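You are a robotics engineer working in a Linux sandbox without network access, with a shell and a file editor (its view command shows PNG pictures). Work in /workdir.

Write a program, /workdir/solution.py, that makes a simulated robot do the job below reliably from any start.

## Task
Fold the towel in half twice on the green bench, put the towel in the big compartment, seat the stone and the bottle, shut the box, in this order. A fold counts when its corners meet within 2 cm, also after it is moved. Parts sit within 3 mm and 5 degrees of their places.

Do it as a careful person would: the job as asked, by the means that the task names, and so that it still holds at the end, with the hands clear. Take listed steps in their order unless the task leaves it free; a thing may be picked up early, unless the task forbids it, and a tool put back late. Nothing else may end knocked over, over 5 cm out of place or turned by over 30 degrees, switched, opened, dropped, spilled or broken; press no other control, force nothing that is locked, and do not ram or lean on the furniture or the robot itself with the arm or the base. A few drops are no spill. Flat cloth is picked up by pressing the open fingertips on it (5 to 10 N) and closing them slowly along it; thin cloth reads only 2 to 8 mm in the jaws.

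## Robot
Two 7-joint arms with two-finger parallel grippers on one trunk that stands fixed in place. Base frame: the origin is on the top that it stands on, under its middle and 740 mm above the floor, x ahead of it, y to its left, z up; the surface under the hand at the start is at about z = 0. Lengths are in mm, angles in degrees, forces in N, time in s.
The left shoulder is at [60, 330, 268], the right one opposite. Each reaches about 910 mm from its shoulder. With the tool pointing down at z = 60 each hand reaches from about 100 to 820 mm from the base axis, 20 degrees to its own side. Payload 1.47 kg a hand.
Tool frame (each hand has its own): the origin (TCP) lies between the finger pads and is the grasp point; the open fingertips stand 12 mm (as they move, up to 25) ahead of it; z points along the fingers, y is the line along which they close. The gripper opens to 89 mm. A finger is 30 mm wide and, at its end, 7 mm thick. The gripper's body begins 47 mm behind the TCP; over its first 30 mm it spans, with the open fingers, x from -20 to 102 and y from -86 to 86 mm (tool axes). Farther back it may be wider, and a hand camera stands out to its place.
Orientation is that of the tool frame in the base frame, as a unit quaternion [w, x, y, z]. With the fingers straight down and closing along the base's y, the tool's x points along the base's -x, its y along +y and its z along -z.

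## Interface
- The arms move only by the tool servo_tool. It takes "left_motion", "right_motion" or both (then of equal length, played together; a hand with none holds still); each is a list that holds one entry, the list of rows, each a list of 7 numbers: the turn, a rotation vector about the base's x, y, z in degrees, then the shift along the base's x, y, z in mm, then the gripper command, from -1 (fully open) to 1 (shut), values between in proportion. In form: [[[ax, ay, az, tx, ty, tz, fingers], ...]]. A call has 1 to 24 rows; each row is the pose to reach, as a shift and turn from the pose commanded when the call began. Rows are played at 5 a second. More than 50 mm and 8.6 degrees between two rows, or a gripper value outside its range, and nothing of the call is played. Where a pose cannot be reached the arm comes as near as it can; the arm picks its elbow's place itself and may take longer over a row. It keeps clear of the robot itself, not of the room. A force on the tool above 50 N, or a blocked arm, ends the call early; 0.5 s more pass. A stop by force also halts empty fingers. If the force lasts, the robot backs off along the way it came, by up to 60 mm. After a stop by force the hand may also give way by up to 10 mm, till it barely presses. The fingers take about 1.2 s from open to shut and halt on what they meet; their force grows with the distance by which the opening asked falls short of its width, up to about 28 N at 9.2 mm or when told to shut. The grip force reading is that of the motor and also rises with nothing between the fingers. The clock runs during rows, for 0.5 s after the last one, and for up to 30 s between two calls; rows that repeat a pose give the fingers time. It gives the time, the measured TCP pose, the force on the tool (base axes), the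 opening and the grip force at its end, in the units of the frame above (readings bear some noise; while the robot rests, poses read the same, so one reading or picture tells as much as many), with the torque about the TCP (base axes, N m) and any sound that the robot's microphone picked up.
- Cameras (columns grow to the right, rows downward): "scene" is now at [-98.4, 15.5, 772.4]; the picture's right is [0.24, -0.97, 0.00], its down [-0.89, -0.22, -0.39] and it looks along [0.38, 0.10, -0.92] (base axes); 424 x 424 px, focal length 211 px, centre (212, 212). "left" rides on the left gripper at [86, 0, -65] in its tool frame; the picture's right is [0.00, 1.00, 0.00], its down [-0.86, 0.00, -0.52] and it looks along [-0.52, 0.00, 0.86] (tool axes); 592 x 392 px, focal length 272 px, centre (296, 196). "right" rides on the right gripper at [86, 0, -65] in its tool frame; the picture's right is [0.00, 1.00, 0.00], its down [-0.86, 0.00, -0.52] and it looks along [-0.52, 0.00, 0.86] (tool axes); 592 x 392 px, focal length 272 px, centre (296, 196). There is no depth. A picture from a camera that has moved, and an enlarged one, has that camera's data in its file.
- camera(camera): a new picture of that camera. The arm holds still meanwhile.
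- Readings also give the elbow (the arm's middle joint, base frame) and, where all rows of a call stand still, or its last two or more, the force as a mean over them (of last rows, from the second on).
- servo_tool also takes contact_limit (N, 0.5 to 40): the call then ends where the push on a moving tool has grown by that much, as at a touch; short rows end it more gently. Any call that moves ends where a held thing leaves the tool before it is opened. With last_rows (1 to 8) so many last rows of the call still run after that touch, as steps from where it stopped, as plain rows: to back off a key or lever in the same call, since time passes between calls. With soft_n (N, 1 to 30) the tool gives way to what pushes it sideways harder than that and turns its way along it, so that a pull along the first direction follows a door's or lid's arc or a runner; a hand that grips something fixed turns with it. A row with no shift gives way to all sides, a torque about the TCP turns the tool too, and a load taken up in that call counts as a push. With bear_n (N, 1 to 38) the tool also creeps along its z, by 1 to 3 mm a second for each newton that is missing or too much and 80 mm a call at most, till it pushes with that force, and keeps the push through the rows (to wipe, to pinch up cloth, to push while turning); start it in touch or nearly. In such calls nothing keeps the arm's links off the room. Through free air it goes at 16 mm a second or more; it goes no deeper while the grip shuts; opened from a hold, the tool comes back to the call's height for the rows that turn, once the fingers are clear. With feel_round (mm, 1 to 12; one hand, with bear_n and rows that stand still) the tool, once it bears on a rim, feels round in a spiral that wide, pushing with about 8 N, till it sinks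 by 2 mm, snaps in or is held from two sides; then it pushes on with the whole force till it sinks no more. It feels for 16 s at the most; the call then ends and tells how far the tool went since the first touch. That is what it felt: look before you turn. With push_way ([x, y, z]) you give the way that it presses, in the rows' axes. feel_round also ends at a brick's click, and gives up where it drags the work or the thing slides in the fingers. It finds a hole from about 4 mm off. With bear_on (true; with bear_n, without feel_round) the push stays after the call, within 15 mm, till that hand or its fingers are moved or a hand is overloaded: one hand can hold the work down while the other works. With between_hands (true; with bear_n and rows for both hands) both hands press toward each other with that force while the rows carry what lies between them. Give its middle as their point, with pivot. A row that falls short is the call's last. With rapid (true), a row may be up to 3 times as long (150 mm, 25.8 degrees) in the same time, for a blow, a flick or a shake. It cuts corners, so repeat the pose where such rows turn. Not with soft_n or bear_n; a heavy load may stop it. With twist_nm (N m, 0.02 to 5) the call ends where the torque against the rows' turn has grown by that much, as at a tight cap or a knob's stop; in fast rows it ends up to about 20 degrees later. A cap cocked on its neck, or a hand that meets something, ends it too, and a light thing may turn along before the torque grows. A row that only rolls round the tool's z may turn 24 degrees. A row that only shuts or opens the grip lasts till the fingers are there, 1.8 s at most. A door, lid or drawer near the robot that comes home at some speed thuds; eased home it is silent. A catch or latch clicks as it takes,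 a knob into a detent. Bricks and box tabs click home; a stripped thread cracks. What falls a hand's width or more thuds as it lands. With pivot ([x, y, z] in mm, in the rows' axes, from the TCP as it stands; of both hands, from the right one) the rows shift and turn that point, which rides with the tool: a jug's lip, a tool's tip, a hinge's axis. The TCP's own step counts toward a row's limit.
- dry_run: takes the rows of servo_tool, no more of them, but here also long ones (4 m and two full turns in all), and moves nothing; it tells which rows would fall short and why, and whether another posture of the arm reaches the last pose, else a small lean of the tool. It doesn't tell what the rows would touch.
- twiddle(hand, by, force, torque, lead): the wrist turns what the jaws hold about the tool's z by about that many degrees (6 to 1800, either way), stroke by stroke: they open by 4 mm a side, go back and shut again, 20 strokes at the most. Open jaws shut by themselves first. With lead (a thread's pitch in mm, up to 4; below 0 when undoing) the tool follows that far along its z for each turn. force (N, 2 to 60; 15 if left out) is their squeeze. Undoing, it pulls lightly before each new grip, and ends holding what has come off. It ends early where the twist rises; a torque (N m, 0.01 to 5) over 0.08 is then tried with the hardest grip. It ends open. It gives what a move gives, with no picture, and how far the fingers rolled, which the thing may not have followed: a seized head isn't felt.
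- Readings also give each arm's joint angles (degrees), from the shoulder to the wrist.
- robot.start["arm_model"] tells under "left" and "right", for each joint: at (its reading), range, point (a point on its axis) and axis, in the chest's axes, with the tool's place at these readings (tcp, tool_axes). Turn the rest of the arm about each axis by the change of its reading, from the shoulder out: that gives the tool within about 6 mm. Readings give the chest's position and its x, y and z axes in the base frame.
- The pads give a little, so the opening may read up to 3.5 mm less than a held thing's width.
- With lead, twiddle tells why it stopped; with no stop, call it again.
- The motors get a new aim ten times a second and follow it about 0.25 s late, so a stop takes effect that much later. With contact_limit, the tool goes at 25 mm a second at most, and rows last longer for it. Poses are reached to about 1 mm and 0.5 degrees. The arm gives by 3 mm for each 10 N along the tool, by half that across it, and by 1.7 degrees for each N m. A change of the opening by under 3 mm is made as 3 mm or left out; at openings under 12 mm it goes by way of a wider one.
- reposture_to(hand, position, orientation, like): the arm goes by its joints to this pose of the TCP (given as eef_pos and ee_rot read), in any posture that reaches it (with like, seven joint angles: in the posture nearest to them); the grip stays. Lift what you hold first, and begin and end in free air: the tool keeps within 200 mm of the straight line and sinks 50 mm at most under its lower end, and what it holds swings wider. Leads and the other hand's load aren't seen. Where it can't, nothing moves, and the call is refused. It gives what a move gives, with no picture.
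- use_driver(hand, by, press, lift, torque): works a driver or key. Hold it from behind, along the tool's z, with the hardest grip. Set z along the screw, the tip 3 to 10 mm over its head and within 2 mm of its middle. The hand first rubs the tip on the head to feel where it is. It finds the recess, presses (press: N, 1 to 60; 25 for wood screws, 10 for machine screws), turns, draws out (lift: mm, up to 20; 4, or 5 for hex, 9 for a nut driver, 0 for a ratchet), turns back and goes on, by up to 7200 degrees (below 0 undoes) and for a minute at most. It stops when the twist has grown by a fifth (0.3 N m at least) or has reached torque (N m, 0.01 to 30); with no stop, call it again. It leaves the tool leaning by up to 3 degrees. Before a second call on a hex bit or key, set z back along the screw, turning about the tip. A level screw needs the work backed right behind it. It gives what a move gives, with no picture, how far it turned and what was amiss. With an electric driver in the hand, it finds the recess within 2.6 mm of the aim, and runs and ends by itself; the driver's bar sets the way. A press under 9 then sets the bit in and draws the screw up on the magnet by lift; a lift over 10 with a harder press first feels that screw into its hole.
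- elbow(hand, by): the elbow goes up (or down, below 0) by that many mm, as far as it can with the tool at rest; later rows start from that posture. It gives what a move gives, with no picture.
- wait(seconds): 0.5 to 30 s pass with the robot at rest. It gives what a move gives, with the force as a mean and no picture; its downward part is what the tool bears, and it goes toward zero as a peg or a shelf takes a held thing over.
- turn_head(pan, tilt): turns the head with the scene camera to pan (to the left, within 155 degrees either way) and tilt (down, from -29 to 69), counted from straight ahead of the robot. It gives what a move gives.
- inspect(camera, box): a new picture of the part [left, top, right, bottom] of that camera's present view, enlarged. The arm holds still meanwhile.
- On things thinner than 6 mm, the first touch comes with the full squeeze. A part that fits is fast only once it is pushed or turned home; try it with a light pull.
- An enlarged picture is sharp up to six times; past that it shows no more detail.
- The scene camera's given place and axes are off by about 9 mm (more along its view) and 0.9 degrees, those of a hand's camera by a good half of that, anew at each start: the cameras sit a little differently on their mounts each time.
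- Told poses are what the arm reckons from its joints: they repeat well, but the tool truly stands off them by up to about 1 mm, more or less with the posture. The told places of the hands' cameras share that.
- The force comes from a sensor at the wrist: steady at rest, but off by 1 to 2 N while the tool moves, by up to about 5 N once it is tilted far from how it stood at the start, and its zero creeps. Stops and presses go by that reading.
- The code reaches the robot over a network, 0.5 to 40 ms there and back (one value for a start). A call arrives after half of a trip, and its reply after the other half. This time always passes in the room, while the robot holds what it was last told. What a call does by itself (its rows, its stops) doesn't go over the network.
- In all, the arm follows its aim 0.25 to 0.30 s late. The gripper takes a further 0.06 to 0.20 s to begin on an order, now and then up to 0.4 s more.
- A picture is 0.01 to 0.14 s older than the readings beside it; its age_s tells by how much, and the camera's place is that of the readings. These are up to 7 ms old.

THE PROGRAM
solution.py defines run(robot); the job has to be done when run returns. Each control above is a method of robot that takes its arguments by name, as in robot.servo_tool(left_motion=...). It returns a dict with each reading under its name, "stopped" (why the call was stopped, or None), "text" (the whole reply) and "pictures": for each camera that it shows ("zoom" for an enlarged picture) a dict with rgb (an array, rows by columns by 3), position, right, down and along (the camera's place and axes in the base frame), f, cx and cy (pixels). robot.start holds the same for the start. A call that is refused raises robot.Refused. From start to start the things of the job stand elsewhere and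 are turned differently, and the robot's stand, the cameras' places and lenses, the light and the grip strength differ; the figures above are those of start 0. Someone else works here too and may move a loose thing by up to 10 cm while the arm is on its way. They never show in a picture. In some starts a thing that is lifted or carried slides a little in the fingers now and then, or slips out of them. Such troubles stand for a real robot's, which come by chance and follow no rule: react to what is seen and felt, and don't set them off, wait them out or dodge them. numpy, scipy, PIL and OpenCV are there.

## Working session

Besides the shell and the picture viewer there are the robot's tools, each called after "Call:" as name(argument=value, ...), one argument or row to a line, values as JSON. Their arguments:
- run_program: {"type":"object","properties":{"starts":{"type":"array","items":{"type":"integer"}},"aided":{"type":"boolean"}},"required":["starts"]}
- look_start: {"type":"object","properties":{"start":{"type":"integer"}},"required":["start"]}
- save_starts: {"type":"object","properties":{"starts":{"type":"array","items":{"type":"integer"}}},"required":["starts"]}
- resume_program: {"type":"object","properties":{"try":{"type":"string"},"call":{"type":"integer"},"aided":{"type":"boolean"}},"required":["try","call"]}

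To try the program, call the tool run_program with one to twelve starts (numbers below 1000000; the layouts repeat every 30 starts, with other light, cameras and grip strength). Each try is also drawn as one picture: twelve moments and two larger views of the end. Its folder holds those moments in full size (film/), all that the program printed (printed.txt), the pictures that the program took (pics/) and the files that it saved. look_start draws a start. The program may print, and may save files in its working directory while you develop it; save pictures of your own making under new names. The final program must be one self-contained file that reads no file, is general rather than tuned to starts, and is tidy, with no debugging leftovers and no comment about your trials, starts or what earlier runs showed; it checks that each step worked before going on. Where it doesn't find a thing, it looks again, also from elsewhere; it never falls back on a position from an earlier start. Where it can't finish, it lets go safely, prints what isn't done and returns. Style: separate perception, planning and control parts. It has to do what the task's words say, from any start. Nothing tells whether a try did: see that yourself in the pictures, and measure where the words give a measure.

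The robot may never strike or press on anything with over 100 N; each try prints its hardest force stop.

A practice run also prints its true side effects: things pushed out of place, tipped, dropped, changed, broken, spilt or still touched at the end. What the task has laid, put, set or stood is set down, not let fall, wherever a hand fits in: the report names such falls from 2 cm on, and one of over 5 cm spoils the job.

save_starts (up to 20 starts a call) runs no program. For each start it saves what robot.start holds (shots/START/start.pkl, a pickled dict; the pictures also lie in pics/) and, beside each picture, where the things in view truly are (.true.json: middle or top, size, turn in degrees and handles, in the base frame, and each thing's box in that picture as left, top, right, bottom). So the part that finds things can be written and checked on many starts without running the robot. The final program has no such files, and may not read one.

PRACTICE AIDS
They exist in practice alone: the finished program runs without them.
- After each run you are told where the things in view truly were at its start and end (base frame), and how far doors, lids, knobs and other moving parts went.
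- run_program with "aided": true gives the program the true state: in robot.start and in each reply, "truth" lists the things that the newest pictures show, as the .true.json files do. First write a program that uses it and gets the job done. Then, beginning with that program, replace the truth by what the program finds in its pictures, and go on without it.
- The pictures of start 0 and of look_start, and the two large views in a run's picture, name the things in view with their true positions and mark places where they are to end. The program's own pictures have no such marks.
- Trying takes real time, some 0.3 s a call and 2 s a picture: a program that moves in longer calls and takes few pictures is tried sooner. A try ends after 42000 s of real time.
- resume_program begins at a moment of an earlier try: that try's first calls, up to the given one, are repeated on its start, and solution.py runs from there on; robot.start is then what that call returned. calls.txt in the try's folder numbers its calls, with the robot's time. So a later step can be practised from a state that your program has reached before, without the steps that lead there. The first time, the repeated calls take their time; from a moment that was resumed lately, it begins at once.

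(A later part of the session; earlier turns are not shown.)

Call:
resume_program(
  try="068_start19",
  call=131,
  aided=true,
)

```text
start 19: the program ran to its end; ended at 323 s after 15 calls; force stops 0; side effects: shop towel is still touched; picture: runs/084_start19/film.png
truly, at the start (base frame, mm): towel middle [291.0, -171.0, 14.0], its own corners [[273.0, -173.0, 1.0], [237.0, -217.0, 13.0], [243.0, -240.0, 10.0], [372.0, -79.0, 1.0]], 30% lying open; green bench top [314.0, -164.0, 0.0], turned -87.0 degrees; cleaning kit box middle [255.0, -574.0, 31.0], turned -89.0 degrees; oilstone middle [37.0, 219.0, 13.0], turned 171.0 degrees; dropper bottle middle [377.0, -21.0, 23.0], turned -50.0 degrees; kit box lid middle [258.0, 199.0, 20.0], turned 176.0 degrees
truly, at the end (base frame, mm): towel middle [208.0, -159.0, 10.0], its own corners [[240.0, -256.0, 1.0], [213.0, -230.0, 1.0], [229.0, -258.0, 7.0], [246.0, -259.0, 3.0]], 26% lying open; green bench top [314.0, -164.0, 0.0], turned -87.0 degrees; cleaning kit box middle [255.0, -574.0, 31.0], turned -89.0 degrees; oilstone middle [37.0, 219.0, 13.0], turned 171.0 degrees; dropper bottle middle [532.0, -574.0, 14.0], turned -85.0 degrees; kit box lid middle [258.0, 199.0, 20.0], turned 176.0 degrees
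TOWEL pre open 0.51 top 18.0 [[147, 70, 4], [150, 70, 7], [-148, 68, 4], [-149, 72, 2]] dist [5, 5, 295, 296, 299, 299]
Jaw(hand='right', side=-1, lean=0.0) -24
moment [-0.06, 0.06, -0.02] [-0.9 -0.6  9.1]
TOWEL bit 3.2 open 0.43 top 34.0 [[129, 68, 6], [122, 71, 5], [-123, 65, 6], [-130, 69, 2]] dist [8, 9, 245, 252, 252, 259]
TOWEL [0, 2] open 0.08 top 186.0 [[-34, 56, 26], [-31, 60, 41], [-77, 71, 36], [-77, 64, 20]] dist [16, 17, 44, 47, 48, 51]
TOWEL [2, 4] open 0.15 top 141.0 [[-28, 58, 1], [0, 52, 1], [-53, 71, 5], [-68, 65, 2]] dist [16, 28, 29, 40, 56, 69]
tes], step), *[states[-1]] * settle], **options)
           ~~~~~~~~~~^^^^^^^^^^^^^^^^^^^^^^^^^^^^^^^^^^^^^^^^^^^^^^^^^^^^^^^^^^^^^^^^^^^^^^^^^^
  File "solution.py", line 2164, in _play
    touched = self.arms.play(paths, dict.fromkeys(paths, openings), may_slip=True, **options)
  File "solution.py", line 1666, in play
    raise Trouble(stopped or "out of reach")
<run_path>.Trouble: out of reach
```

```bash
cd /workdir && python3 - <<'EOF'
import sys,json; sys.path.insert(0,'/workdir/dev')
from ed import *
between('/workdir/dev/e10.py',"    f._touch(ref[None], rub); f._play","    for part in","""    pinch(place, f, ref, rub, V)
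""")
sub('/workdir/dev/e10.py',"def ridge(","""def pinch(place, f, ref, rub, V):
    arms, hand = place.arms, f.hands[0]; lo, hi = V.get('ok', (2.9, 4.5))
    for k in range(V.get('tries', 4)):
        fr = placed(ref, 0., (0, 6, -6, 3, -3, 0)[k])[None]
        f._touch(fr, rub); f._rub(fr, rub); f._play([f.state] * 3, bear_n=3.); place.eyes.look(hand); tw(f'bit {arms.width(hand)}', ref)
        if arms.width(hand) > hi and V.get('unjam'):
            for d in (5., -5.):
                s = f.state.copy(); s2 = np.c_[placed(s, d), s[:, 3:]]; s2[:, 3] = 5.
                f._play([s, s2, s2, s2, s, s, s], [18., 18., 12., 6., 0., 0., 0.]); print('unjam', arms.width(hand))
                if arms.width(hand) < hi: break
        if lo < arms.width(hand) < hi and k >= V.get('least', 0): break
        ws = rub.openings[:1:-1]; f._play([rub.state(fr, w) for w in ws], ws, bear_n=V.get('rF', 5.)); f._glide([f._at_height(44.)], 20.); place.eyes.look(hand); tw('undone', ref)
    snap(place, hand, None, 'bit'); f._play([f.state])
def ridge(""")
sub('/workdir/dev/e10.py',"        f._glide(way[part[0]:part[1]], V.get('step', 16.), settle=1); zoom","""        if len(part) > 2: f._play(way[part[0]:part[1]] + way[part[1] - 1:part[1]], rapid=True)
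        else: f._glide(way[part[0]:part[1]], V.get('step', 16.), settle=1)
        zoom""")
sub('/workdir/dev/e10.py',"f._release(V.get('rel', 50.));","ws = np.linspace(0, V.get('rel', 50.), 6)[1:]; s = f.state; f._play([np.c_[placed(s, w / 2), s[:, 3:]] for w in ws], ws); f._glide([f._at_height(70.)], 15.);")
def fling(W):
    z=150-W/2+25; L=150-W/2
    return [[0,z+20],[-70,z+20],[-70,z],[-20,z-3],[45,z-35],[L-20,45],[L,10]]
json.dump([dict(way=fling(76),W=76,parts=[[0,3],[3,7,1]],side=0,least=2,tries=5,unjam=1),
 dict(way=fling(60),W=60,parts=[[0,3],[3,7,1]],side=0,least=2,tries=5,unjam=1,end=-1)],open('dev/queue.json','w'))
EOF
sed -i "s/out('TOWEL', tag, 'open', t\['lies_open'\], 'top', t\['top_z'\], L.round().astype(int).tolist(), 'dist', np.sort(D\[np.triu_indices(4, 1)\]).round().astype(int).tolist())/out(tag, 'top', int(t['top_z']), str(L.round().astype(int).tolist()).replace(' ', ''), *np.sort(D[np.triu_indices(4, 1)]).round().astype(int)[[1, 5]])/" dev/res.py
python3 dev/build.py dev/tail.py dev/res.py dev/side.py dev/e10.py
```

```text
(no output)
```

Call:
resume_program(
  try="068_start19",
  call=131,
  aided=true,
)

```text
start 19: the program ran to its end; ended at 433 s after 73 calls; force stops 0; side effects: none; picture: runs/085_start19/film.png
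truly, at the start (base frame, mm): towel middle [291.0, -171.0, 14.0], its own corners [[273.0, -173.0, 1.0], [237.0, -217.0, 13.0], [243.0, -240.0, 10.0], [372.0, -79.0, 1.0]], 30% lying open; green bench top [314.0, -164.0, 0.0], turned -87.0 degrees; cleaning kit box middle [255.0, -574.0, 31.0], turned -89.0 degrees; oilstone middle [37.0, 219.0, 13.0], turned 171.0 degrees; dropper bottle middle [377.0, -21.0, 23.0], turned -50.0 degrees; kit box lid middle [258.0, 199.0, 20.0], turned 176.0 degrees
truly, at the end (base frame, mm): towel middle [258.0, -186.0, 3.0], its own corners [[94.0, -175.0, 4.0], [93.0, -170.0, 5.0], [348.0, -320.0, 6.0], [354.0, -325.0, 2.0]], 51% lying open; green bench top [314.0, -164.0, 0.0], turned -87.0 degrees; big compartment top [224.0, -575.0, 6.0], turned -89.0 degrees; cleaning kit box middle [255.0, -574.0, 31.0], turned -89.0 degrees; oilstone middle [37.0, 219.0, 13.0], turned 171.0 degrees; dropper bottle middle [532.0, -574.0, 14.0], turned -85.0 degrees; kit box lid middle [258.0, 199.0, 20.0], turned 176.0 degrees
pre top 18 [[147,70,4],[150,70,7],[-148,68,4],[-149,72,2]] 5 299
Jaw(hand='left', side=-1, lean=0.0) 90
bit 3.2 top 31 [[115,70,5],[116,71,7],[-120,66,7],[-127,70,3]] 9 243
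undone top 18 [[140,71,5],[140,71,7],[-151,68,6],[-157,72,2]] 9 297
bit 3.2 top 35 [[114,72,4],[115,71,6],[-113,70,8],[-125,73,3]] 14 240
undone top 18 [[142,71,4],[142,70,6],[-146,69,6],[-155,71,2]] 10 297
bit 11.5 top 30 [[117,67,4],[118,65,6],[-120,68,8],[-133,69,2]] 14 251
unjam 11.5
unjam 11.9
undone top 17 [[145,69,5],[146,67,6],[-147,67,6],[-156,68,2]] 10 302
bit 12.2 top 30 [[117,73,4],[118,71,6],[-119,70,8],[-130,72,3]] 12 248
unjam 11.9
unjam 11.9
undone top 17 [[143,73,4],[145,70,6],[-148,67,6],[-155,70,2]] 9 300
bit 13.0 top 30 [[120,67,4],[121,64,6],[-120,68,8],[-130,70,3]] 12 251
unjam 11.9
unjam 11.9
undone top 17 [[145,70,5],[146,67,6],[-146,68,6],[-155,69,2]] 9 301
[0, 3] top 17 [[145,70,5],[146,67,6],[-146,68,6],[-155,69,2]] 9 301
[3, 7, 1] top 17 [[145,70,4],[147,67,5],[-146,68,6],[-155,69,2]] 9 301
rel top 17 [[145,70,4],[149,67,5],[-147,67,6],[-155,69,2]] 9 304
calls 73 [ 255.1 -187.6  149.7]
```

Call:
resume_program(
  try="068_start19",
  call=131,
  aided=true,
)

```text
start 19: the program ran to its end; ended at 378 s after 45 calls; force stops 0; side effects: none; picture: runs/086_start19/film.png
truly, at the start (base frame, mm): towel middle [291.0, -171.0, 14.0], its own corners [[273.0, -173.0, 1.0], [237.0, -217.0, 13.0], [243.0, -240.0, 10.0], [372.0, -79.0, 1.0]], 30% lying open; green bench top [314.0, -164.0, 0.0], turned -87.0 degrees; cleaning kit box middle [255.0, -574.0, 31.0], turned -89.0 degrees; oilstone middle [37.0, 219.0, 13.0], turned 171.0 degrees; dropper bottle middle [377.0, -21.0, 23.0], turned -50.0 degrees; kit box lid middle [258.0, 199.0, 20.0], turned 176.0 degrees
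truly, at the end (base frame, mm): towel middle [317.0, -215.0, 6.0], its own corners [[225.0, -243.0, 7.0], [224.0, -241.0, 10.0], [235.0, -267.0, 5.0], [202.0, -219.0, 1.0]], 29% lying open; green bench top [314.0, -164.0, 0.0], turned -87.0 degrees; big compartment top [224.0, -575.0, 6.0], turned -89.0 degrees; cleaning kit box middle [255.0, -574.0, 31.0], turned -89.0 degrees; oilstone middle [37.0, 219.0, 13.0], turned 171.0 degrees; dropper bottle middle [532.0, -574.0, 14.0], turned -85.0 degrees; kit box lid middle [258.0, 199.0, 20.0], turned 176.0 degrees
pre top 18 [[-147,-70,4],[-150,-70,7],[148,-68,4],[149,-72,2]] 5 299
Jaw(hand='left', side=1, lean=0.0) 71
bit 3.2 top 35 [[-117,-70,5],[-118,-71,7],[118,-71,5],[137,-71,2]] 19 255
undone top 17 [[-133,-71,5],[-135,-70,7],[143,-72,4],[160,-70,1]] 18 295
bit 3.6 top 37 [[-115,-70,5],[-117,-70,7],[119,-70,4],[145,-64,2]] 26 262
undone top 17 [[-133,-71,5],[-136,-71,6],[141,-77,1],[164,-68,2]] 24 300
bit 4.0 top 33 [[-117,-72,5],[-118,-70,6],[112,-81,1],[146,-68,3]] 37 264
[0, 3] top 172 [[-102,-56,25],[-104,-53,24],[-56,-69,23],[-88,-58,1]] 28 51
[3, 7, 1] top 39 [[2,-63,7],[0,-62,10],[23,-79,4],[-30,-54,1]] 26 58
rel top 29 [[2,-63,7],[0,-62,10],[23,-79,5],[-30,-54,1]] 26 58
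calls 45 [ 255.1 -187.6  -30.3]
```

```bash
cd /workdir && python3 - <<'EOF'
import sys,json; sys.path.insert(0,'/workdir/dev')
from ed import *
between('/workdir/dev/e10.py',"def pinch(","def ridge(","""def level(f, fr, rub, share=0.):
    arms, hand = f.arms, f.hands[0]; out = []
    f._glide([rub.state(fr, rub.first, 30.0)], 20.0, settle=3); m0 = np.array(arms.reply[hand + '_moment']); f0 = arms.force(hand)
    f._glide([rub.state(fr, rub.first, 3.)], 6.0, contact_limit=6.0)
    for k in range(5):
        f._play([rub.state(fr, rub.first, 3. if k == 0 else 0.)] * 4, bear_n=rub.force)
        F = arms.force(hand) - f0; M = 1000 * (np.array(arms.reply[hand + '_moment']) - m0) - np.cross(-tip_length(rub.first) * UP, F)
        e = M[:2] @ left_of(direction(fr[0, 2])) / max(F[2], 2) / (rub.first / 2 + 3.5); out.append((round(rub.heel, 2), round(float(e), 2), round(float(F[2]))))
        if abs(e - share) < 0.2: break
        rub = replace(rub, heel=rub.heel - 0.6 * float(np.clip(e - share, -1.2, 1.2)))
    print('level', out); return rub
def pinch(place, f, ref, rub, V):
    arms, hand = place.arms, f.hands[0]; lo, hi = V.get('ok', (2.9, 4.5))
    for k in range(V.get('tries', 4)):
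        fr = placed(ref, (0, 4, -4, 6, -6)[k], (0, 12, -12, 6, -6)[k])[None]
        rub = level(f, fr, rub, V.get('share', 0.)); ws = rub.openings[3:]; f._play([rub.state(fr, w, 0.) for w in ws], ws, bear_n=rub.force)
        f._play([f._at_height(4.)] * 3); place.eyes.look(hand); tw(f'bit {arms.width(hand)}', ref)
        if lo < arms.width(hand) < hi or k == V.get('tries', 4) - 1: break
        zoom(place, hand, arms.pose(hand).point, 30., 'jam')
        ws = rub.openings[:1:-1]; f._play([rub.state(fr, w, 1.) for w in ws], ws, bear_n=V.get('rF', 5.)); f._glide([f._at_height(44.)], 20.); place.eyes.look(hand); tw('undone', ref)
    snap(place, hand, None, 'bit'); f._play([f.state])
""")
def fling(W,d=0):
    z=150-W/2+25; L=150-W/2
    return [[0,z+20],[-70,z+20],[-70,z],[-20,z-3],[45,z-35],[L-20,45],[L,10]]
json.dump([dict(way=fling(W),W=W,F=F,parts=[[0,3],[3,7,1]],side=0,end=e) for W,F,e in ((60,8,1),(60,8,-1),(72,12,1))],open('dev/queue.json','w'))
EOF
python3 dev/build.py dev/tail.py dev/res.py dev/side.py dev/e10.py
```

```text
(no output)
```

Call:
resume_program(
  try="068_start19",
  call=131,
  aided=true,
)

```text
start 19: the program ran to its end; ended at 342 s after 29 calls; force stops 0; side effects: none; picture: runs/087_start19/film.png
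truly, at the start (base frame, mm): towel middle [291.0, -171.0, 14.0], its own corners [[273.0, -173.0, 1.0], [237.0, -217.0, 13.0], [243.0, -240.0, 10.0], [372.0, -79.0, 1.0]], 30% lying open; green bench top [314.0, -164.0, 0.0], turned -87.0 degrees; cleaning kit box middle [255.0, -574.0, 31.0], turned -89.0 degrees; oilstone middle [37.0, 219.0, 13.0], turned 171.0 degrees; dropper bottle middle [377.0, -21.0, 23.0], turned -50.0 degrees; kit box lid middle [258.0, 199.0, 20.0], turned 176.0 degrees
truly, at the end (base frame, mm): towel middle [194.0, -144.0, 5.0], its own corners [[229.0, -241.0, 1.0], [182.0, -236.0, 1.0], [219.0, -245.0, 4.0], [236.0, -245.0, 3.0]], 27% lying open; green bench top [314.0, -164.0, 0.0], turned -87.0 degrees; big compartment top [224.0, -575.0, 6.0], turned -89.0 degrees; cleaning kit box middle [255.0, -574.0, 31.0], turned -89.0 degrees; oilstone middle [37.0, 219.0, 13.0], turned 171.0 degrees; dropper bottle middle [532.0, -574.0, 14.0], turned -85.0 degrees; kit box lid middle [258.0, 199.0, 20.0], turned 176.0 degrees
pre top 18 [[147,70,4],[150,70,7],[-148,68,4],[-149,72,2]] 5 299
Jaw(hand='left', side=-1, lean=0.0) 82
level [(0.0, -0.25, 8), (0.15, -0.08, 8)]
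bit 4.3 top 32 [[128,67,6],[122,69,5],[-123,64,7],[-129,70,3]] 9 257
[0, 3] top 166 [[-37,58,6],[-36,59,19],[-82,67,17],[-63,63,2]] 24 47
[3, 7, 1] top 34 [[-8,59,1],[35,79,1],[-1,66,6],[-16,59,4]] 11 55
rel top 33 [[-4,59,1],[39,79,1],[2,68,4],[-13,59,3]] 11 55
calls 29 [ 255.1 -187.6  149.7]
```

Call:
resume_program(
  try="068_start19",
  call=131,
  aided=true,
)

```text
start 19: the program ran to its end; ended at 349 s after 30 calls; force stops 0; side effects: none; picture: runs/088_start19/film.png
truly, at the start (base frame, mm): towel middle [291.0, -171.0, 14.0], its own corners [[273.0, -173.0, 1.0], [237.0, -217.0, 13.0], [243.0, -240.0, 10.0], [372.0, -79.0, 1.0]], 30% lying open; green bench top [314.0, -164.0, 0.0], turned -87.0 degrees; cleaning kit box middle [255.0, -574.0, 31.0], turned -89.0 degrees; oilstone middle [37.0, 219.0, 13.0], turned 171.0 degrees; dropper bottle middle [377.0, -21.0, 23.0], turned -50.0 degrees; kit box lid middle [258.0, 199.0, 20.0], turned 176.0 degrees
truly, at the end (base frame, mm): towel middle [309.0, -216.0, 5.0], its own corners [[204.0, -234.0, 5.0], [216.0, -245.0, 8.0], [225.0, -265.0, 2.0], [206.0, -234.0, 1.0]], 28% lying open; green bench top [314.0, -164.0, 0.0], turned -87.0 degrees; big compartment top [224.0, -575.0, 6.0], turned -89.0 degrees; cleaning kit box middle [255.0, -574.0, 31.0], turned -89.0 degrees; oilstone middle [37.0, 219.0, 13.0], turned 171.0 degrees; dropper bottle middle [532.0, -574.0, 14.0], turned -85.0 degrees; kit box lid middle [258.0, 199.0, 20.0], turned 176.0 degrees
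pre top 18 [[-147,-70,4],[-150,-70,7],[148,-68,4],[149,-72,2]] 5 299
Jaw(hand='left', side=1, lean=0.0) 71
level [(0.0, 0.14, 8)]
bit 3.6 top 33 [[-127,-68,6],[-121,-71,5],[122,-66,7],[129,-71,3]] 10 257
[0, 3] top 166 [[-87,-62,4],[-97,-62,18],[-52,-67,17],[-54,-64,3]] 17 46
[3, 7, 1] top 37 [[-20,-65,5],[-4,-69,8],[14,-82,1],[-19,-65,1]] 17 38
rel top 34 [[-21,-66,5],[-5,-69,8],[13,-82,2],[-19,-65,1]] 16 38
calls 30 [ 255.1 -187.6  -30.3]
```

Call:
resume_program(
  try="068_start19",
  call=131,
  aided=true,
)

```text
start 19: the program ran to its end; ended at 393 s after 60 calls; force stops 0; side effects: none; picture: runs/089_start19/film.png
truly, at the start (base frame, mm): towel middle [291.0, -171.0, 14.0], its own corners [[273.0, -173.0, 1.0], [237.0, -217.0, 13.0], [243.0, -240.0, 10.0], [372.0, -79.0, 1.0]], 30% lying open; green bench top [314.0, -164.0, 0.0], turned -87.0 degrees; cleaning kit box middle [255.0, -574.0, 31.0], turned -89.0 degrees; oilstone middle [37.0, 219.0, 13.0], turned 171.0 degrees; dropper bottle middle [377.0, -21.0, 23.0], turned -50.0 degrees; kit box lid middle [258.0, 199.0, 20.0], turned 176.0 degrees
truly, at the end (base frame, mm): towel middle [199.0, -134.0, 5.0], its own corners [[210.0, -226.0, 1.0], [190.0, -200.0, 1.0], [230.0, -238.0, 3.0], [248.0, -240.0, 1.0]], 29% lying open; green bench top [314.0, -164.0, 0.0], turned -87.0 degrees; big compartment top [224.0, -575.0, 6.0], turned -89.0 degrees; cleaning kit box middle [255.0, -574.0, 31.0], turned -89.0 degrees; oilstone middle [37.0, 219.0, 13.0], turned 171.0 degrees; dropper bottle middle [532.0, -574.0, 14.0], turned -85.0 degrees; kit box lid middle [258.0, 199.0, 20.0], turned 176.0 degrees
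pre top 18 [[147,70,4],[150,70,7],[-148,68,4],[-149,72,2]] 5 299
Jaw(hand='left', side=-1, lean=0.0) 88
level [(0.0, -0.03, 10)]
bit 5.8 top 34 [[117,67,5],[119,68,7],[-117,69,6],[-123,72,1]] 9 242
undone top 18 [[138,71,5],[140,71,7],[-146,66,6],[-153,69,1]] 9 292
level [(0.0, -0.13, 11)]
bit 12.2 top 28 [[111,74,4],[112,74,6],[-115,70,8],[-128,72,2]] 14 240
undone top 18 [[140,67,5],[141,67,6],[-143,64,6],[-155,64,1]] 13 296
level [(0.0, -0.4, 12), (0.24, -0.14, 11)]
bit 4.7 top 38 [[117,61,4],[117,61,6],[-109,64,4],[-123,64,1]] 14 240
undone top 18 [[145,67,4],[146,66,6],[-134,69,4],[-148,68,1]] 14 293
level [(0.24, -0.31, 12), (0.43, -0.06, 11)]
bit 3.2 top 33 [[111,69,4],[111,68,6],[-105,72,5],[-118,72,1]] 14 230
[0, 3] top 163 [[-43,53,29],[-37,46,26],[-75,56,13],[-80,54,1]] 13 51
[3, 7, 1] top 35 [[20,57,1],[49,45,1],[-4,57,3],[-20,51,1]] 24 70
rel top 27 [[20,56,1],[50,44,1],[-4,56,3],[-20,49,1]] 23 70
calls 60 [ 255.1 -187.6  149.7]
```

```bash
cd /workdir && ls && wc -l src/*.py dev/*.py && cat src/a_head.py src/b_view.py
```

```text
dev
pics
runs
shots
solution.py
src
src_v1
start0
   245 src/a_head.py
   103 src/b_view.py
   285 src/c_edges.py
   109 src/d_towel.py
   146 src/e_arm.py
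    97 src/f_route.py
   142 src/g_parts.py
   472 src/g_strokes.py
   332 src/h_control.py
   191 src/i_parts.py
   225 src/j_folder.py
    14 dev/bite.py
    15 dev/bite2.py
     6 dev/build.py
    48 dev/calib.py
    22 dev/calib2.py
    21 dev/calib3.py
    27 dev/calib4.py
     4 dev/cat.py
    34 dev/cloth.py
    21 dev/colors.py
    39 dev/e1.py
    56 dev/e10.py
    34 dev/e2.py
    47 dev/e3.py
    44 dev/e4.py
    41 dev/e5.py
    32 dev/e6.py
    36 dev/e7.py
    40 dev/e8.py
    32 dev/e9.py
     7 dev/ed.py
    22 dev/edge1.py
     5 dev/fake.py
    65 dev/feas.py
    10 dev/heap.py
    38 dev/iktest.py
  2347 dev/lib.py
    30 dev/maps.py
    19 dev/maps2.py
    15 dev/mont.py
    21 dev/p1.py
     8 dev/p2.py
    30 dev/res.py
    16 dev/rigid.py
    24 dev/sc1.py
    34 dev/seen.py
    12 dev/show.py
    23 dev/side.py
    17 dev/space.py
    24 dev/stow.py
    17 dev/survey.py
    13 dev/t1.py
    31 dev/t2.py
    11 dev/t3.py
    10 dev/t4.py
    21 dev/t5.py
    35 dev/t6.py
    44 dev/tail.py
    20 dev/truth.py
    14 dev/tw0.py
    13 dev/tw1.py
    19 dev/tw2.py
    19 dev/views.py
    19 dev/x1.py
    94 dev/xl2.py
   106 dev/xlib.py
  6213 total
"""Fold the towel twice, pack the cleaning kit and shut its box.

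Lengths are in mm and angles in degrees, in the robot's base frame, unless a name says otherwise.
The file has four parts: perception (pictures to poses), planning (poses to motions),
control (motions to robot calls) and the job, which ties them together step by step.
"""
import contextlib
import copy
import itertools
import re
from dataclasses import dataclass, field, replace
from functools import cached_property

import cv2
import numpy as np
from scipy import ndimage
from scipy.optimize import least_squares
from scipy.spatial.transform import Rotation

HANDS = ("left", "right")
UP = np.array([0.0, 0.0, 1.0])
FULL_OPENING = 89.0


class Trouble(Exception):
    """A step did not work out; the caller may look again and retry."""


# ======================================================================================
# Geometry shared by all parts
# ======================================================================================

def other(hand):
    return HANDS[hand == "left"]


def unit(vector):
    vector = np.asarray(vector, float)
    return vector / np.maximum(np.linalg.norm(vector, axis=-1, keepdims=True), 1e-9)


def norm(vector):
    return np.linalg.norm(vector, axis=-1)


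def heading(vector):
    vector = np.asarray(vector, float)
    return np.degrees(np.arctan2(vector[..., 1], vector[..., 0]))


def direction(angle):
    angle = np.radians(angle)
    return np.stack([np.cos(angle), np.sin(angle)], -1)


def left_of(vector):
    vector = np.asarray(vector, float)
    return np.stack([-vector[..., 1], vector[..., 0]], -1)


def wrap(angle, period=360.0):
    return (angle + period / 2) % period - period / 2


def at_height(xy, z):
    xy = np.asarray(xy, float)[..., :2]
    return np.concatenate([xy, np.broadcast_to(z, xy.shape[:-1])[..., None]], -1)


def placed(frames, along, across=0.0, turned=0.0):
    """The frames that lie ahead of and to the left of the given ones. A frame on the bench is (x, y, facing)."""
    ahead = direction(frames[..., 2])
    return np.concatenate([frames[..., :2] + along * ahead + across * left_of(ahead), frames[..., 2:3] + turned], -1)


def turn(axis, angle):
    """Rotation matrices about the axis 0, 1 or 2, for one angle or an array of angles."""
    angle = np.radians(angle)
    i, j = (axis + 1) % 3, (axis + 2) % 3
    matrix = np.zeros(np.shape(angle) + (3, 3))
    matrix[..., axis, axis] = 1.0
    matrix[..., i, i] = matrix[..., j, j] = np.cos(angle)
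    matrix[..., j, i] = np.sin(angle)
    matrix[..., i, j] = -matrix[..., j, i]
    return matrix


def turn_vector(matrix):
    return Rotation.from_matrix(matrix).as_rotvec(degrees=True)


def turn_matrix(vector):
    return Rotation.from_rotvec(vector, degrees=True).as_matrix()


FINGERS_DOWN = np.diag([-1.0, 1.0, -1.0])


def tool_axes(yaw, pitch=0.0, roll=0.0):
    """Fingers down with the camera on the side opposite to `yaw`; a positive pitch leans the wrist that way too."""
    return turn(2, yaw) @ turn(0, roll) @ turn(1, pitch) @ FINGERS_DOWN


def tip_length(opening):
    """How far the fingertips stand ahead of the tool's origin; the fingers swing on links of 55 mm."""
    return np.sqrt(55.0 ** 2 - (opening / 2 - 9.0) ** 2) - 30.0


@dataclass
class Pose:
    point: np.ndarray
    axes: np.ndarray

    def shifted(self, shift):
        return Pose(self.point + shift, self.axes)

    def at(self, z):
        return Pose(at_height(self.point, z), self.axes)

    def outward(self, local):
        return self.point + np.asarray(local, float) @ self.axes.T

    def inward(self, points):
        return (np.asarray(points, float) - self.point) @ self.axes

    def then(self, local):
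        return Pose(self.point + (self.axes @ local.point[..., None])[..., 0], self.axes @ local.axes)

    def __getitem__(self, index):
        return Pose(self.point[index], self.axes[index])

    def inverse(self):
        return Pose(-self.point @ self.axes, self.axes.T)


@dataclass
class Rect:
    """An upright prism on the bench: a rectangle with its first side along `yaw`, grown all round by `rim`."""
    centre: np.ndarray
    yaw: float
    size: tuple
    height: float = 0.0
    rim: float = 0.0

    def outward(self, local):
        local = np.asarray(local, float)
        along = direction(self.yaw)
        return self.centre + local[..., :1] * along + local[..., 1:2] * left_of(along)

    def inward(self, points):
        along = direction(self.yaw)
        return (np.asarray(points, float)[..., :2] - self.centre) @ np.stack([along, left_of(along)], 1)

    def corners(self):
        return self.outward(np.array([[1, 1], [-1, 1], [-1, -1], [1, -1]]) * (np.array(self.size) / 2 + self.rim))

    def lattice(self, spacing):
        steps = [np.linspace(-side / 2, side / 2, int(side / spacing) + 2) for side in self.size]
        return self.outward(np.stack(np.meshgrid(*steps), -1).reshape(-1, 2))

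    def distance(self, points):
        """Signed distance from the outline, negative inside."""
        along, across = np.moveaxis(np.abs(self.inward(points)) - np.array(self.size) / 2, -1, 0)
        return np.sqrt(along.clip(0) ** 2 + across.clip(0) ** 2) + np.maximum(along, across).clip(max=0) - self.rim


def disc(centre, radius, height=0.0):
    return Rect(np.asarray(centre, float)[:2], 0.0, (0.0, 0.0), height, radius)


def bounding_rect(points, height=0.0):
    centre, size, yaw = cv2.minAreaRect(np.asarray(points, np.float32)[:, :2].copy())
    if size[0] < size[1]:
        size, yaw = size[::-1], yaw + 90
    return Rect(np.array(centre), yaw, size, height)


def cuboid(length, width, low, high):
    return np.array(list(itertools.product((-length / 2, length / 2), (-width / 2, width / 2), (low, high))))


def drum(radius, low, high):
    return np.concatenate([at_height(radius * direction(np.arange(0, 360, 15)), z) for z in (low, high)])


# ======================================================================================
# The things of the job and the fixed parts of the robot
# ======================================================================================

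BOTTLE_BODY, BOTTLE_CAP = drum(13.9, 0, 30.5), drum(6.9, 35, 44.3)
HULLS = {"box": cuboid(202, 264, 0, 62), "shut box": cuboid(202, 264, 0, 67), "lid": cuboid(202, 264, 6, 11),
         "stone": cuboid(75, 25, 0, 25), "bottle": np.r_[BOTTLE_BODY, BOTTLE_CAP]}
KNOB = drum(15, 11, 39)
BOX_WALL, BOX_FLOOR, INSERT_TOP = 7.0, 6.0, 20.0
COMPARTMENT = Rect(np.array([0.0, -31.0]), 0.0, (188.0, 188.0))
SEATS = {"stone": (37.6, 88.15, 8.0), "bottle": (-50.05, 89.9, 8.0), "lid": (0.0, 0.0, 56.0)}
POCKETS = {"stone": cuboid(76.6, 26.4, 12, 12) + SEATS["stone"], "bottle": drum(14.8, 12, 12) + SEATS["bottle"]}
TOWEL_SIDE = 300.0
SHOULDER = {"left": np.array([60.0, 330.0, 268.0]), "right": np.array([60.0, -330.0, 268.0])}
FEET = [disc((x, side * 330), radius, height) for x, radius, height in ((60, 63, 14), (60, 50, 268), (-15, 25, 60))
        for side in (1, -1)] + [disc((0, 0), 46, 100)]


@dataclass
class Thing:
    """A rigid thing; its pose is that of the middle of its underside."""
    name: str
    pose: Pose

    @property
    def upright(self):
        return self.pose.axes[2, 2] > 0.9

    @property
    def yaw(self):
        return float(heading(self.pose.axes[:, 0 if self.upright else 2]))

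    @property
    def prism(self):
        points = self.pose.outward(np.r_[HULLS[self.name], KNOB] if self.name == "lid" else HULLS[self.name])
        return bounding_rect(points, points[:, 2].max())

    @property
    def centre(self):
        return self.prism.centre

    @property
    def floor(self):
        """The height of what it rests on."""
        return self.pose.point[2] - (0.0 if self.upright else 14.0)

    @property
    def skin(self):
        """Points all over its top and its underside."""
        low = self.pose.outward(HULLS[self.name])[:, 2].min()
        return np.concatenate([at_height(self.prism.lattice(45), z) for z in (low, self.prism.height)])


def standing(xy, yaw, z=0.0):
    return Pose(at_height(xy, z), turn(2, yaw))


def lying(xy, yaw, z=0.0):
    """The pose of the bottle on its side, with its middle over `xy` and its cap towards `yaw`."""
    return Pose(at_height(xy - 22.5 * direction(yaw), z + 14.0), turn(2, yaw) @ turn(1, 90))


# ======================================================================================
# Perception: cameras and colours
# ======================================================================================

class View:
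    """One picture with its camera. `mount` corrects the told camera pose: a shift and a turn in its own axes."""

    def __init__(self, picture, mount, bench_tint=None):
        self.rgb = np.asarray(picture["rgb"], np.float32)
        self.linear = self.rgb ** 2 / 255
        self.greenness = self.linear[..., 1] - self.linear[..., 0]
        self.focal = float(picture["f"])
        self.middle = np.array([picture["cx"], picture["cy"]], float) - 0.5
        axes = np.array([picture["right"], picture["down"], picture["along"]], float).T
        self.told = Pose(np.array(picture["position"], float), Rotation.from_matrix(axes).as_matrix())
        self.pose = self.told.then(Pose(mount[:3], turn_matrix(mount[3:])))
        logs = np.log(cv2.GaussianBlur(self.rgb, (0, 0), 0.6) + 4.0)
        colours = np.stack([logs[..., 0] - logs[..., 1], logs[..., 1] - logs[..., 2], logs.mean(-1)], -1)
        self.bench_tint = self._bench_tint(colours, bench_tint)
        self.colours = colours - self.bench_tint

    @staticmethod
    def _bench_tint(colours, earlier):
        green = (colours[..., 0] < -0.15) & (colours[..., 1] > 0.08) & (colours[..., 1] < 0.45) & (colours[..., 2] > 3.5)
        if green.mean() > 0.03:
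            return np.median(colours[green], axis=0)
        return np.array([-0.28, 0.27, 4.6], np.float32) if earlier is None else earlier

    def mounted(self, mount):
        view = copy.copy(self)
        view.pose = self.told.then(Pose(mount[:3], turn_matrix(mount[3:])))
        return view

    def project(self, points):
        local = self.pose.inward(points)
        depth = np.where(local[..., 2:] > 1.0, local[..., 2:], 1e-3)
        return self.middle + self.focal * local[..., :2] / depth

    def rays(self, pixels):
        flat = (np.asarray(pixels, float) - self.middle) / self.focal
        return unit(np.concatenate([flat, np.ones(flat.shape[:-1] + (1,))], -1) @ self.pose.axes.T)

    def on_plane(self, pixels, z):
        rays = self.rays(pixels)
        return self.pose.point + rays * (z - self.pose.point[2]) / np.minimum(rays[..., 2:], -1e-3)

    def holds(self, pixels, border=1.0):
        size = np.array(self.rgb.shape[1::-1]) - 1
        return ((pixels >= border) & (pixels <= size - border)).all(-1)

    def sample(self, image, pixels, outside=0.0):
        pixels = np.clip(pixels, -1e4, 1e4).astype(np.float32)
        sheet = pixels.reshape(-1, pixels.shape[-2], 2)
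        values = cv2.remap(np.asarray(image, np.float32), sheet, None, cv2.INTER_LINEAR,
                           borderMode=cv2.BORDER_CONSTANT, borderValue=(outside,) * 3)
        return values.reshape(pixels.shape[:-1] + np.shape(image)[2:])

    def pixel_size(self, point):
        return self.pose.inward(point)[..., 2] / self.focal

    def material(self, name):
        """Mask of a material, told by its colour against that of the bench top."""
        red, yellow, light = np.moveaxis(self.colours, -1, 0)
        if name == "bench":
            return (red < 0.14) & (np.abs(yellow) < 0.2)
        if name == "towel":
            return (red > 0.42) & (yellow < -0.04 + 0.1 * (red - 0.9).clip(0)) & (light > -1.7)
        if name == "wood":
            return (red > 0.3) & (red < 0.62) & (yellow > -0.02) & (light > -1.0)
        if name == "stone":
            return (red > 0.58) & (yellow > 0.09) & (light > -1.2)
        if name == "dark":
            return (light < -0.75) & (red > 0.1) & (red < 0.7)
        if name == "finger":
            return ndimage.binary_opening((red > 0.1) & (red < 0.45) & (light < -0.3), iterations=3)
        if name == "grey":
            return (red > 0.14) & (red < 0.42) & (yellow < -0.1)
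        return (red > 0.14) & (red < 0.44) & (yellow < 0.03) & (light > -0.1)


class Grid:
    """Square cells on a level plane, for looking at the bench from straight above."""

    def __init__(self, centre, half_size, cell):
        self.cell = cell
        self.origin = np.asarray(centre, float)[:2] - half_size
        counts = np.ceil(2 * np.broadcast_to(half_size, 2) / cell).astype(int) + 1
        self.points = self.place(np.stack(np.meshgrid(np.arange(counts[0]), np.arange(counts[1])), -1))

    def place(self, cells):
        return self.origin + np.asarray(cells, float) * self.cell

    def cells(self, points):
        return (np.asarray(points, float)[..., :2] - self.origin) / self.cell

    def show(self, view, image, z, outside=0.0):
        return view.sample(image, view.project(at_height(self.points, z)), outside)

    def read(self, image, points, outside=0.0):
        cells = self.cells(points)
        return ndimage.map_coordinates(np.asarray(image, float), [cells[..., 1], cells[..., 0]], order=1, cval=outside)
```

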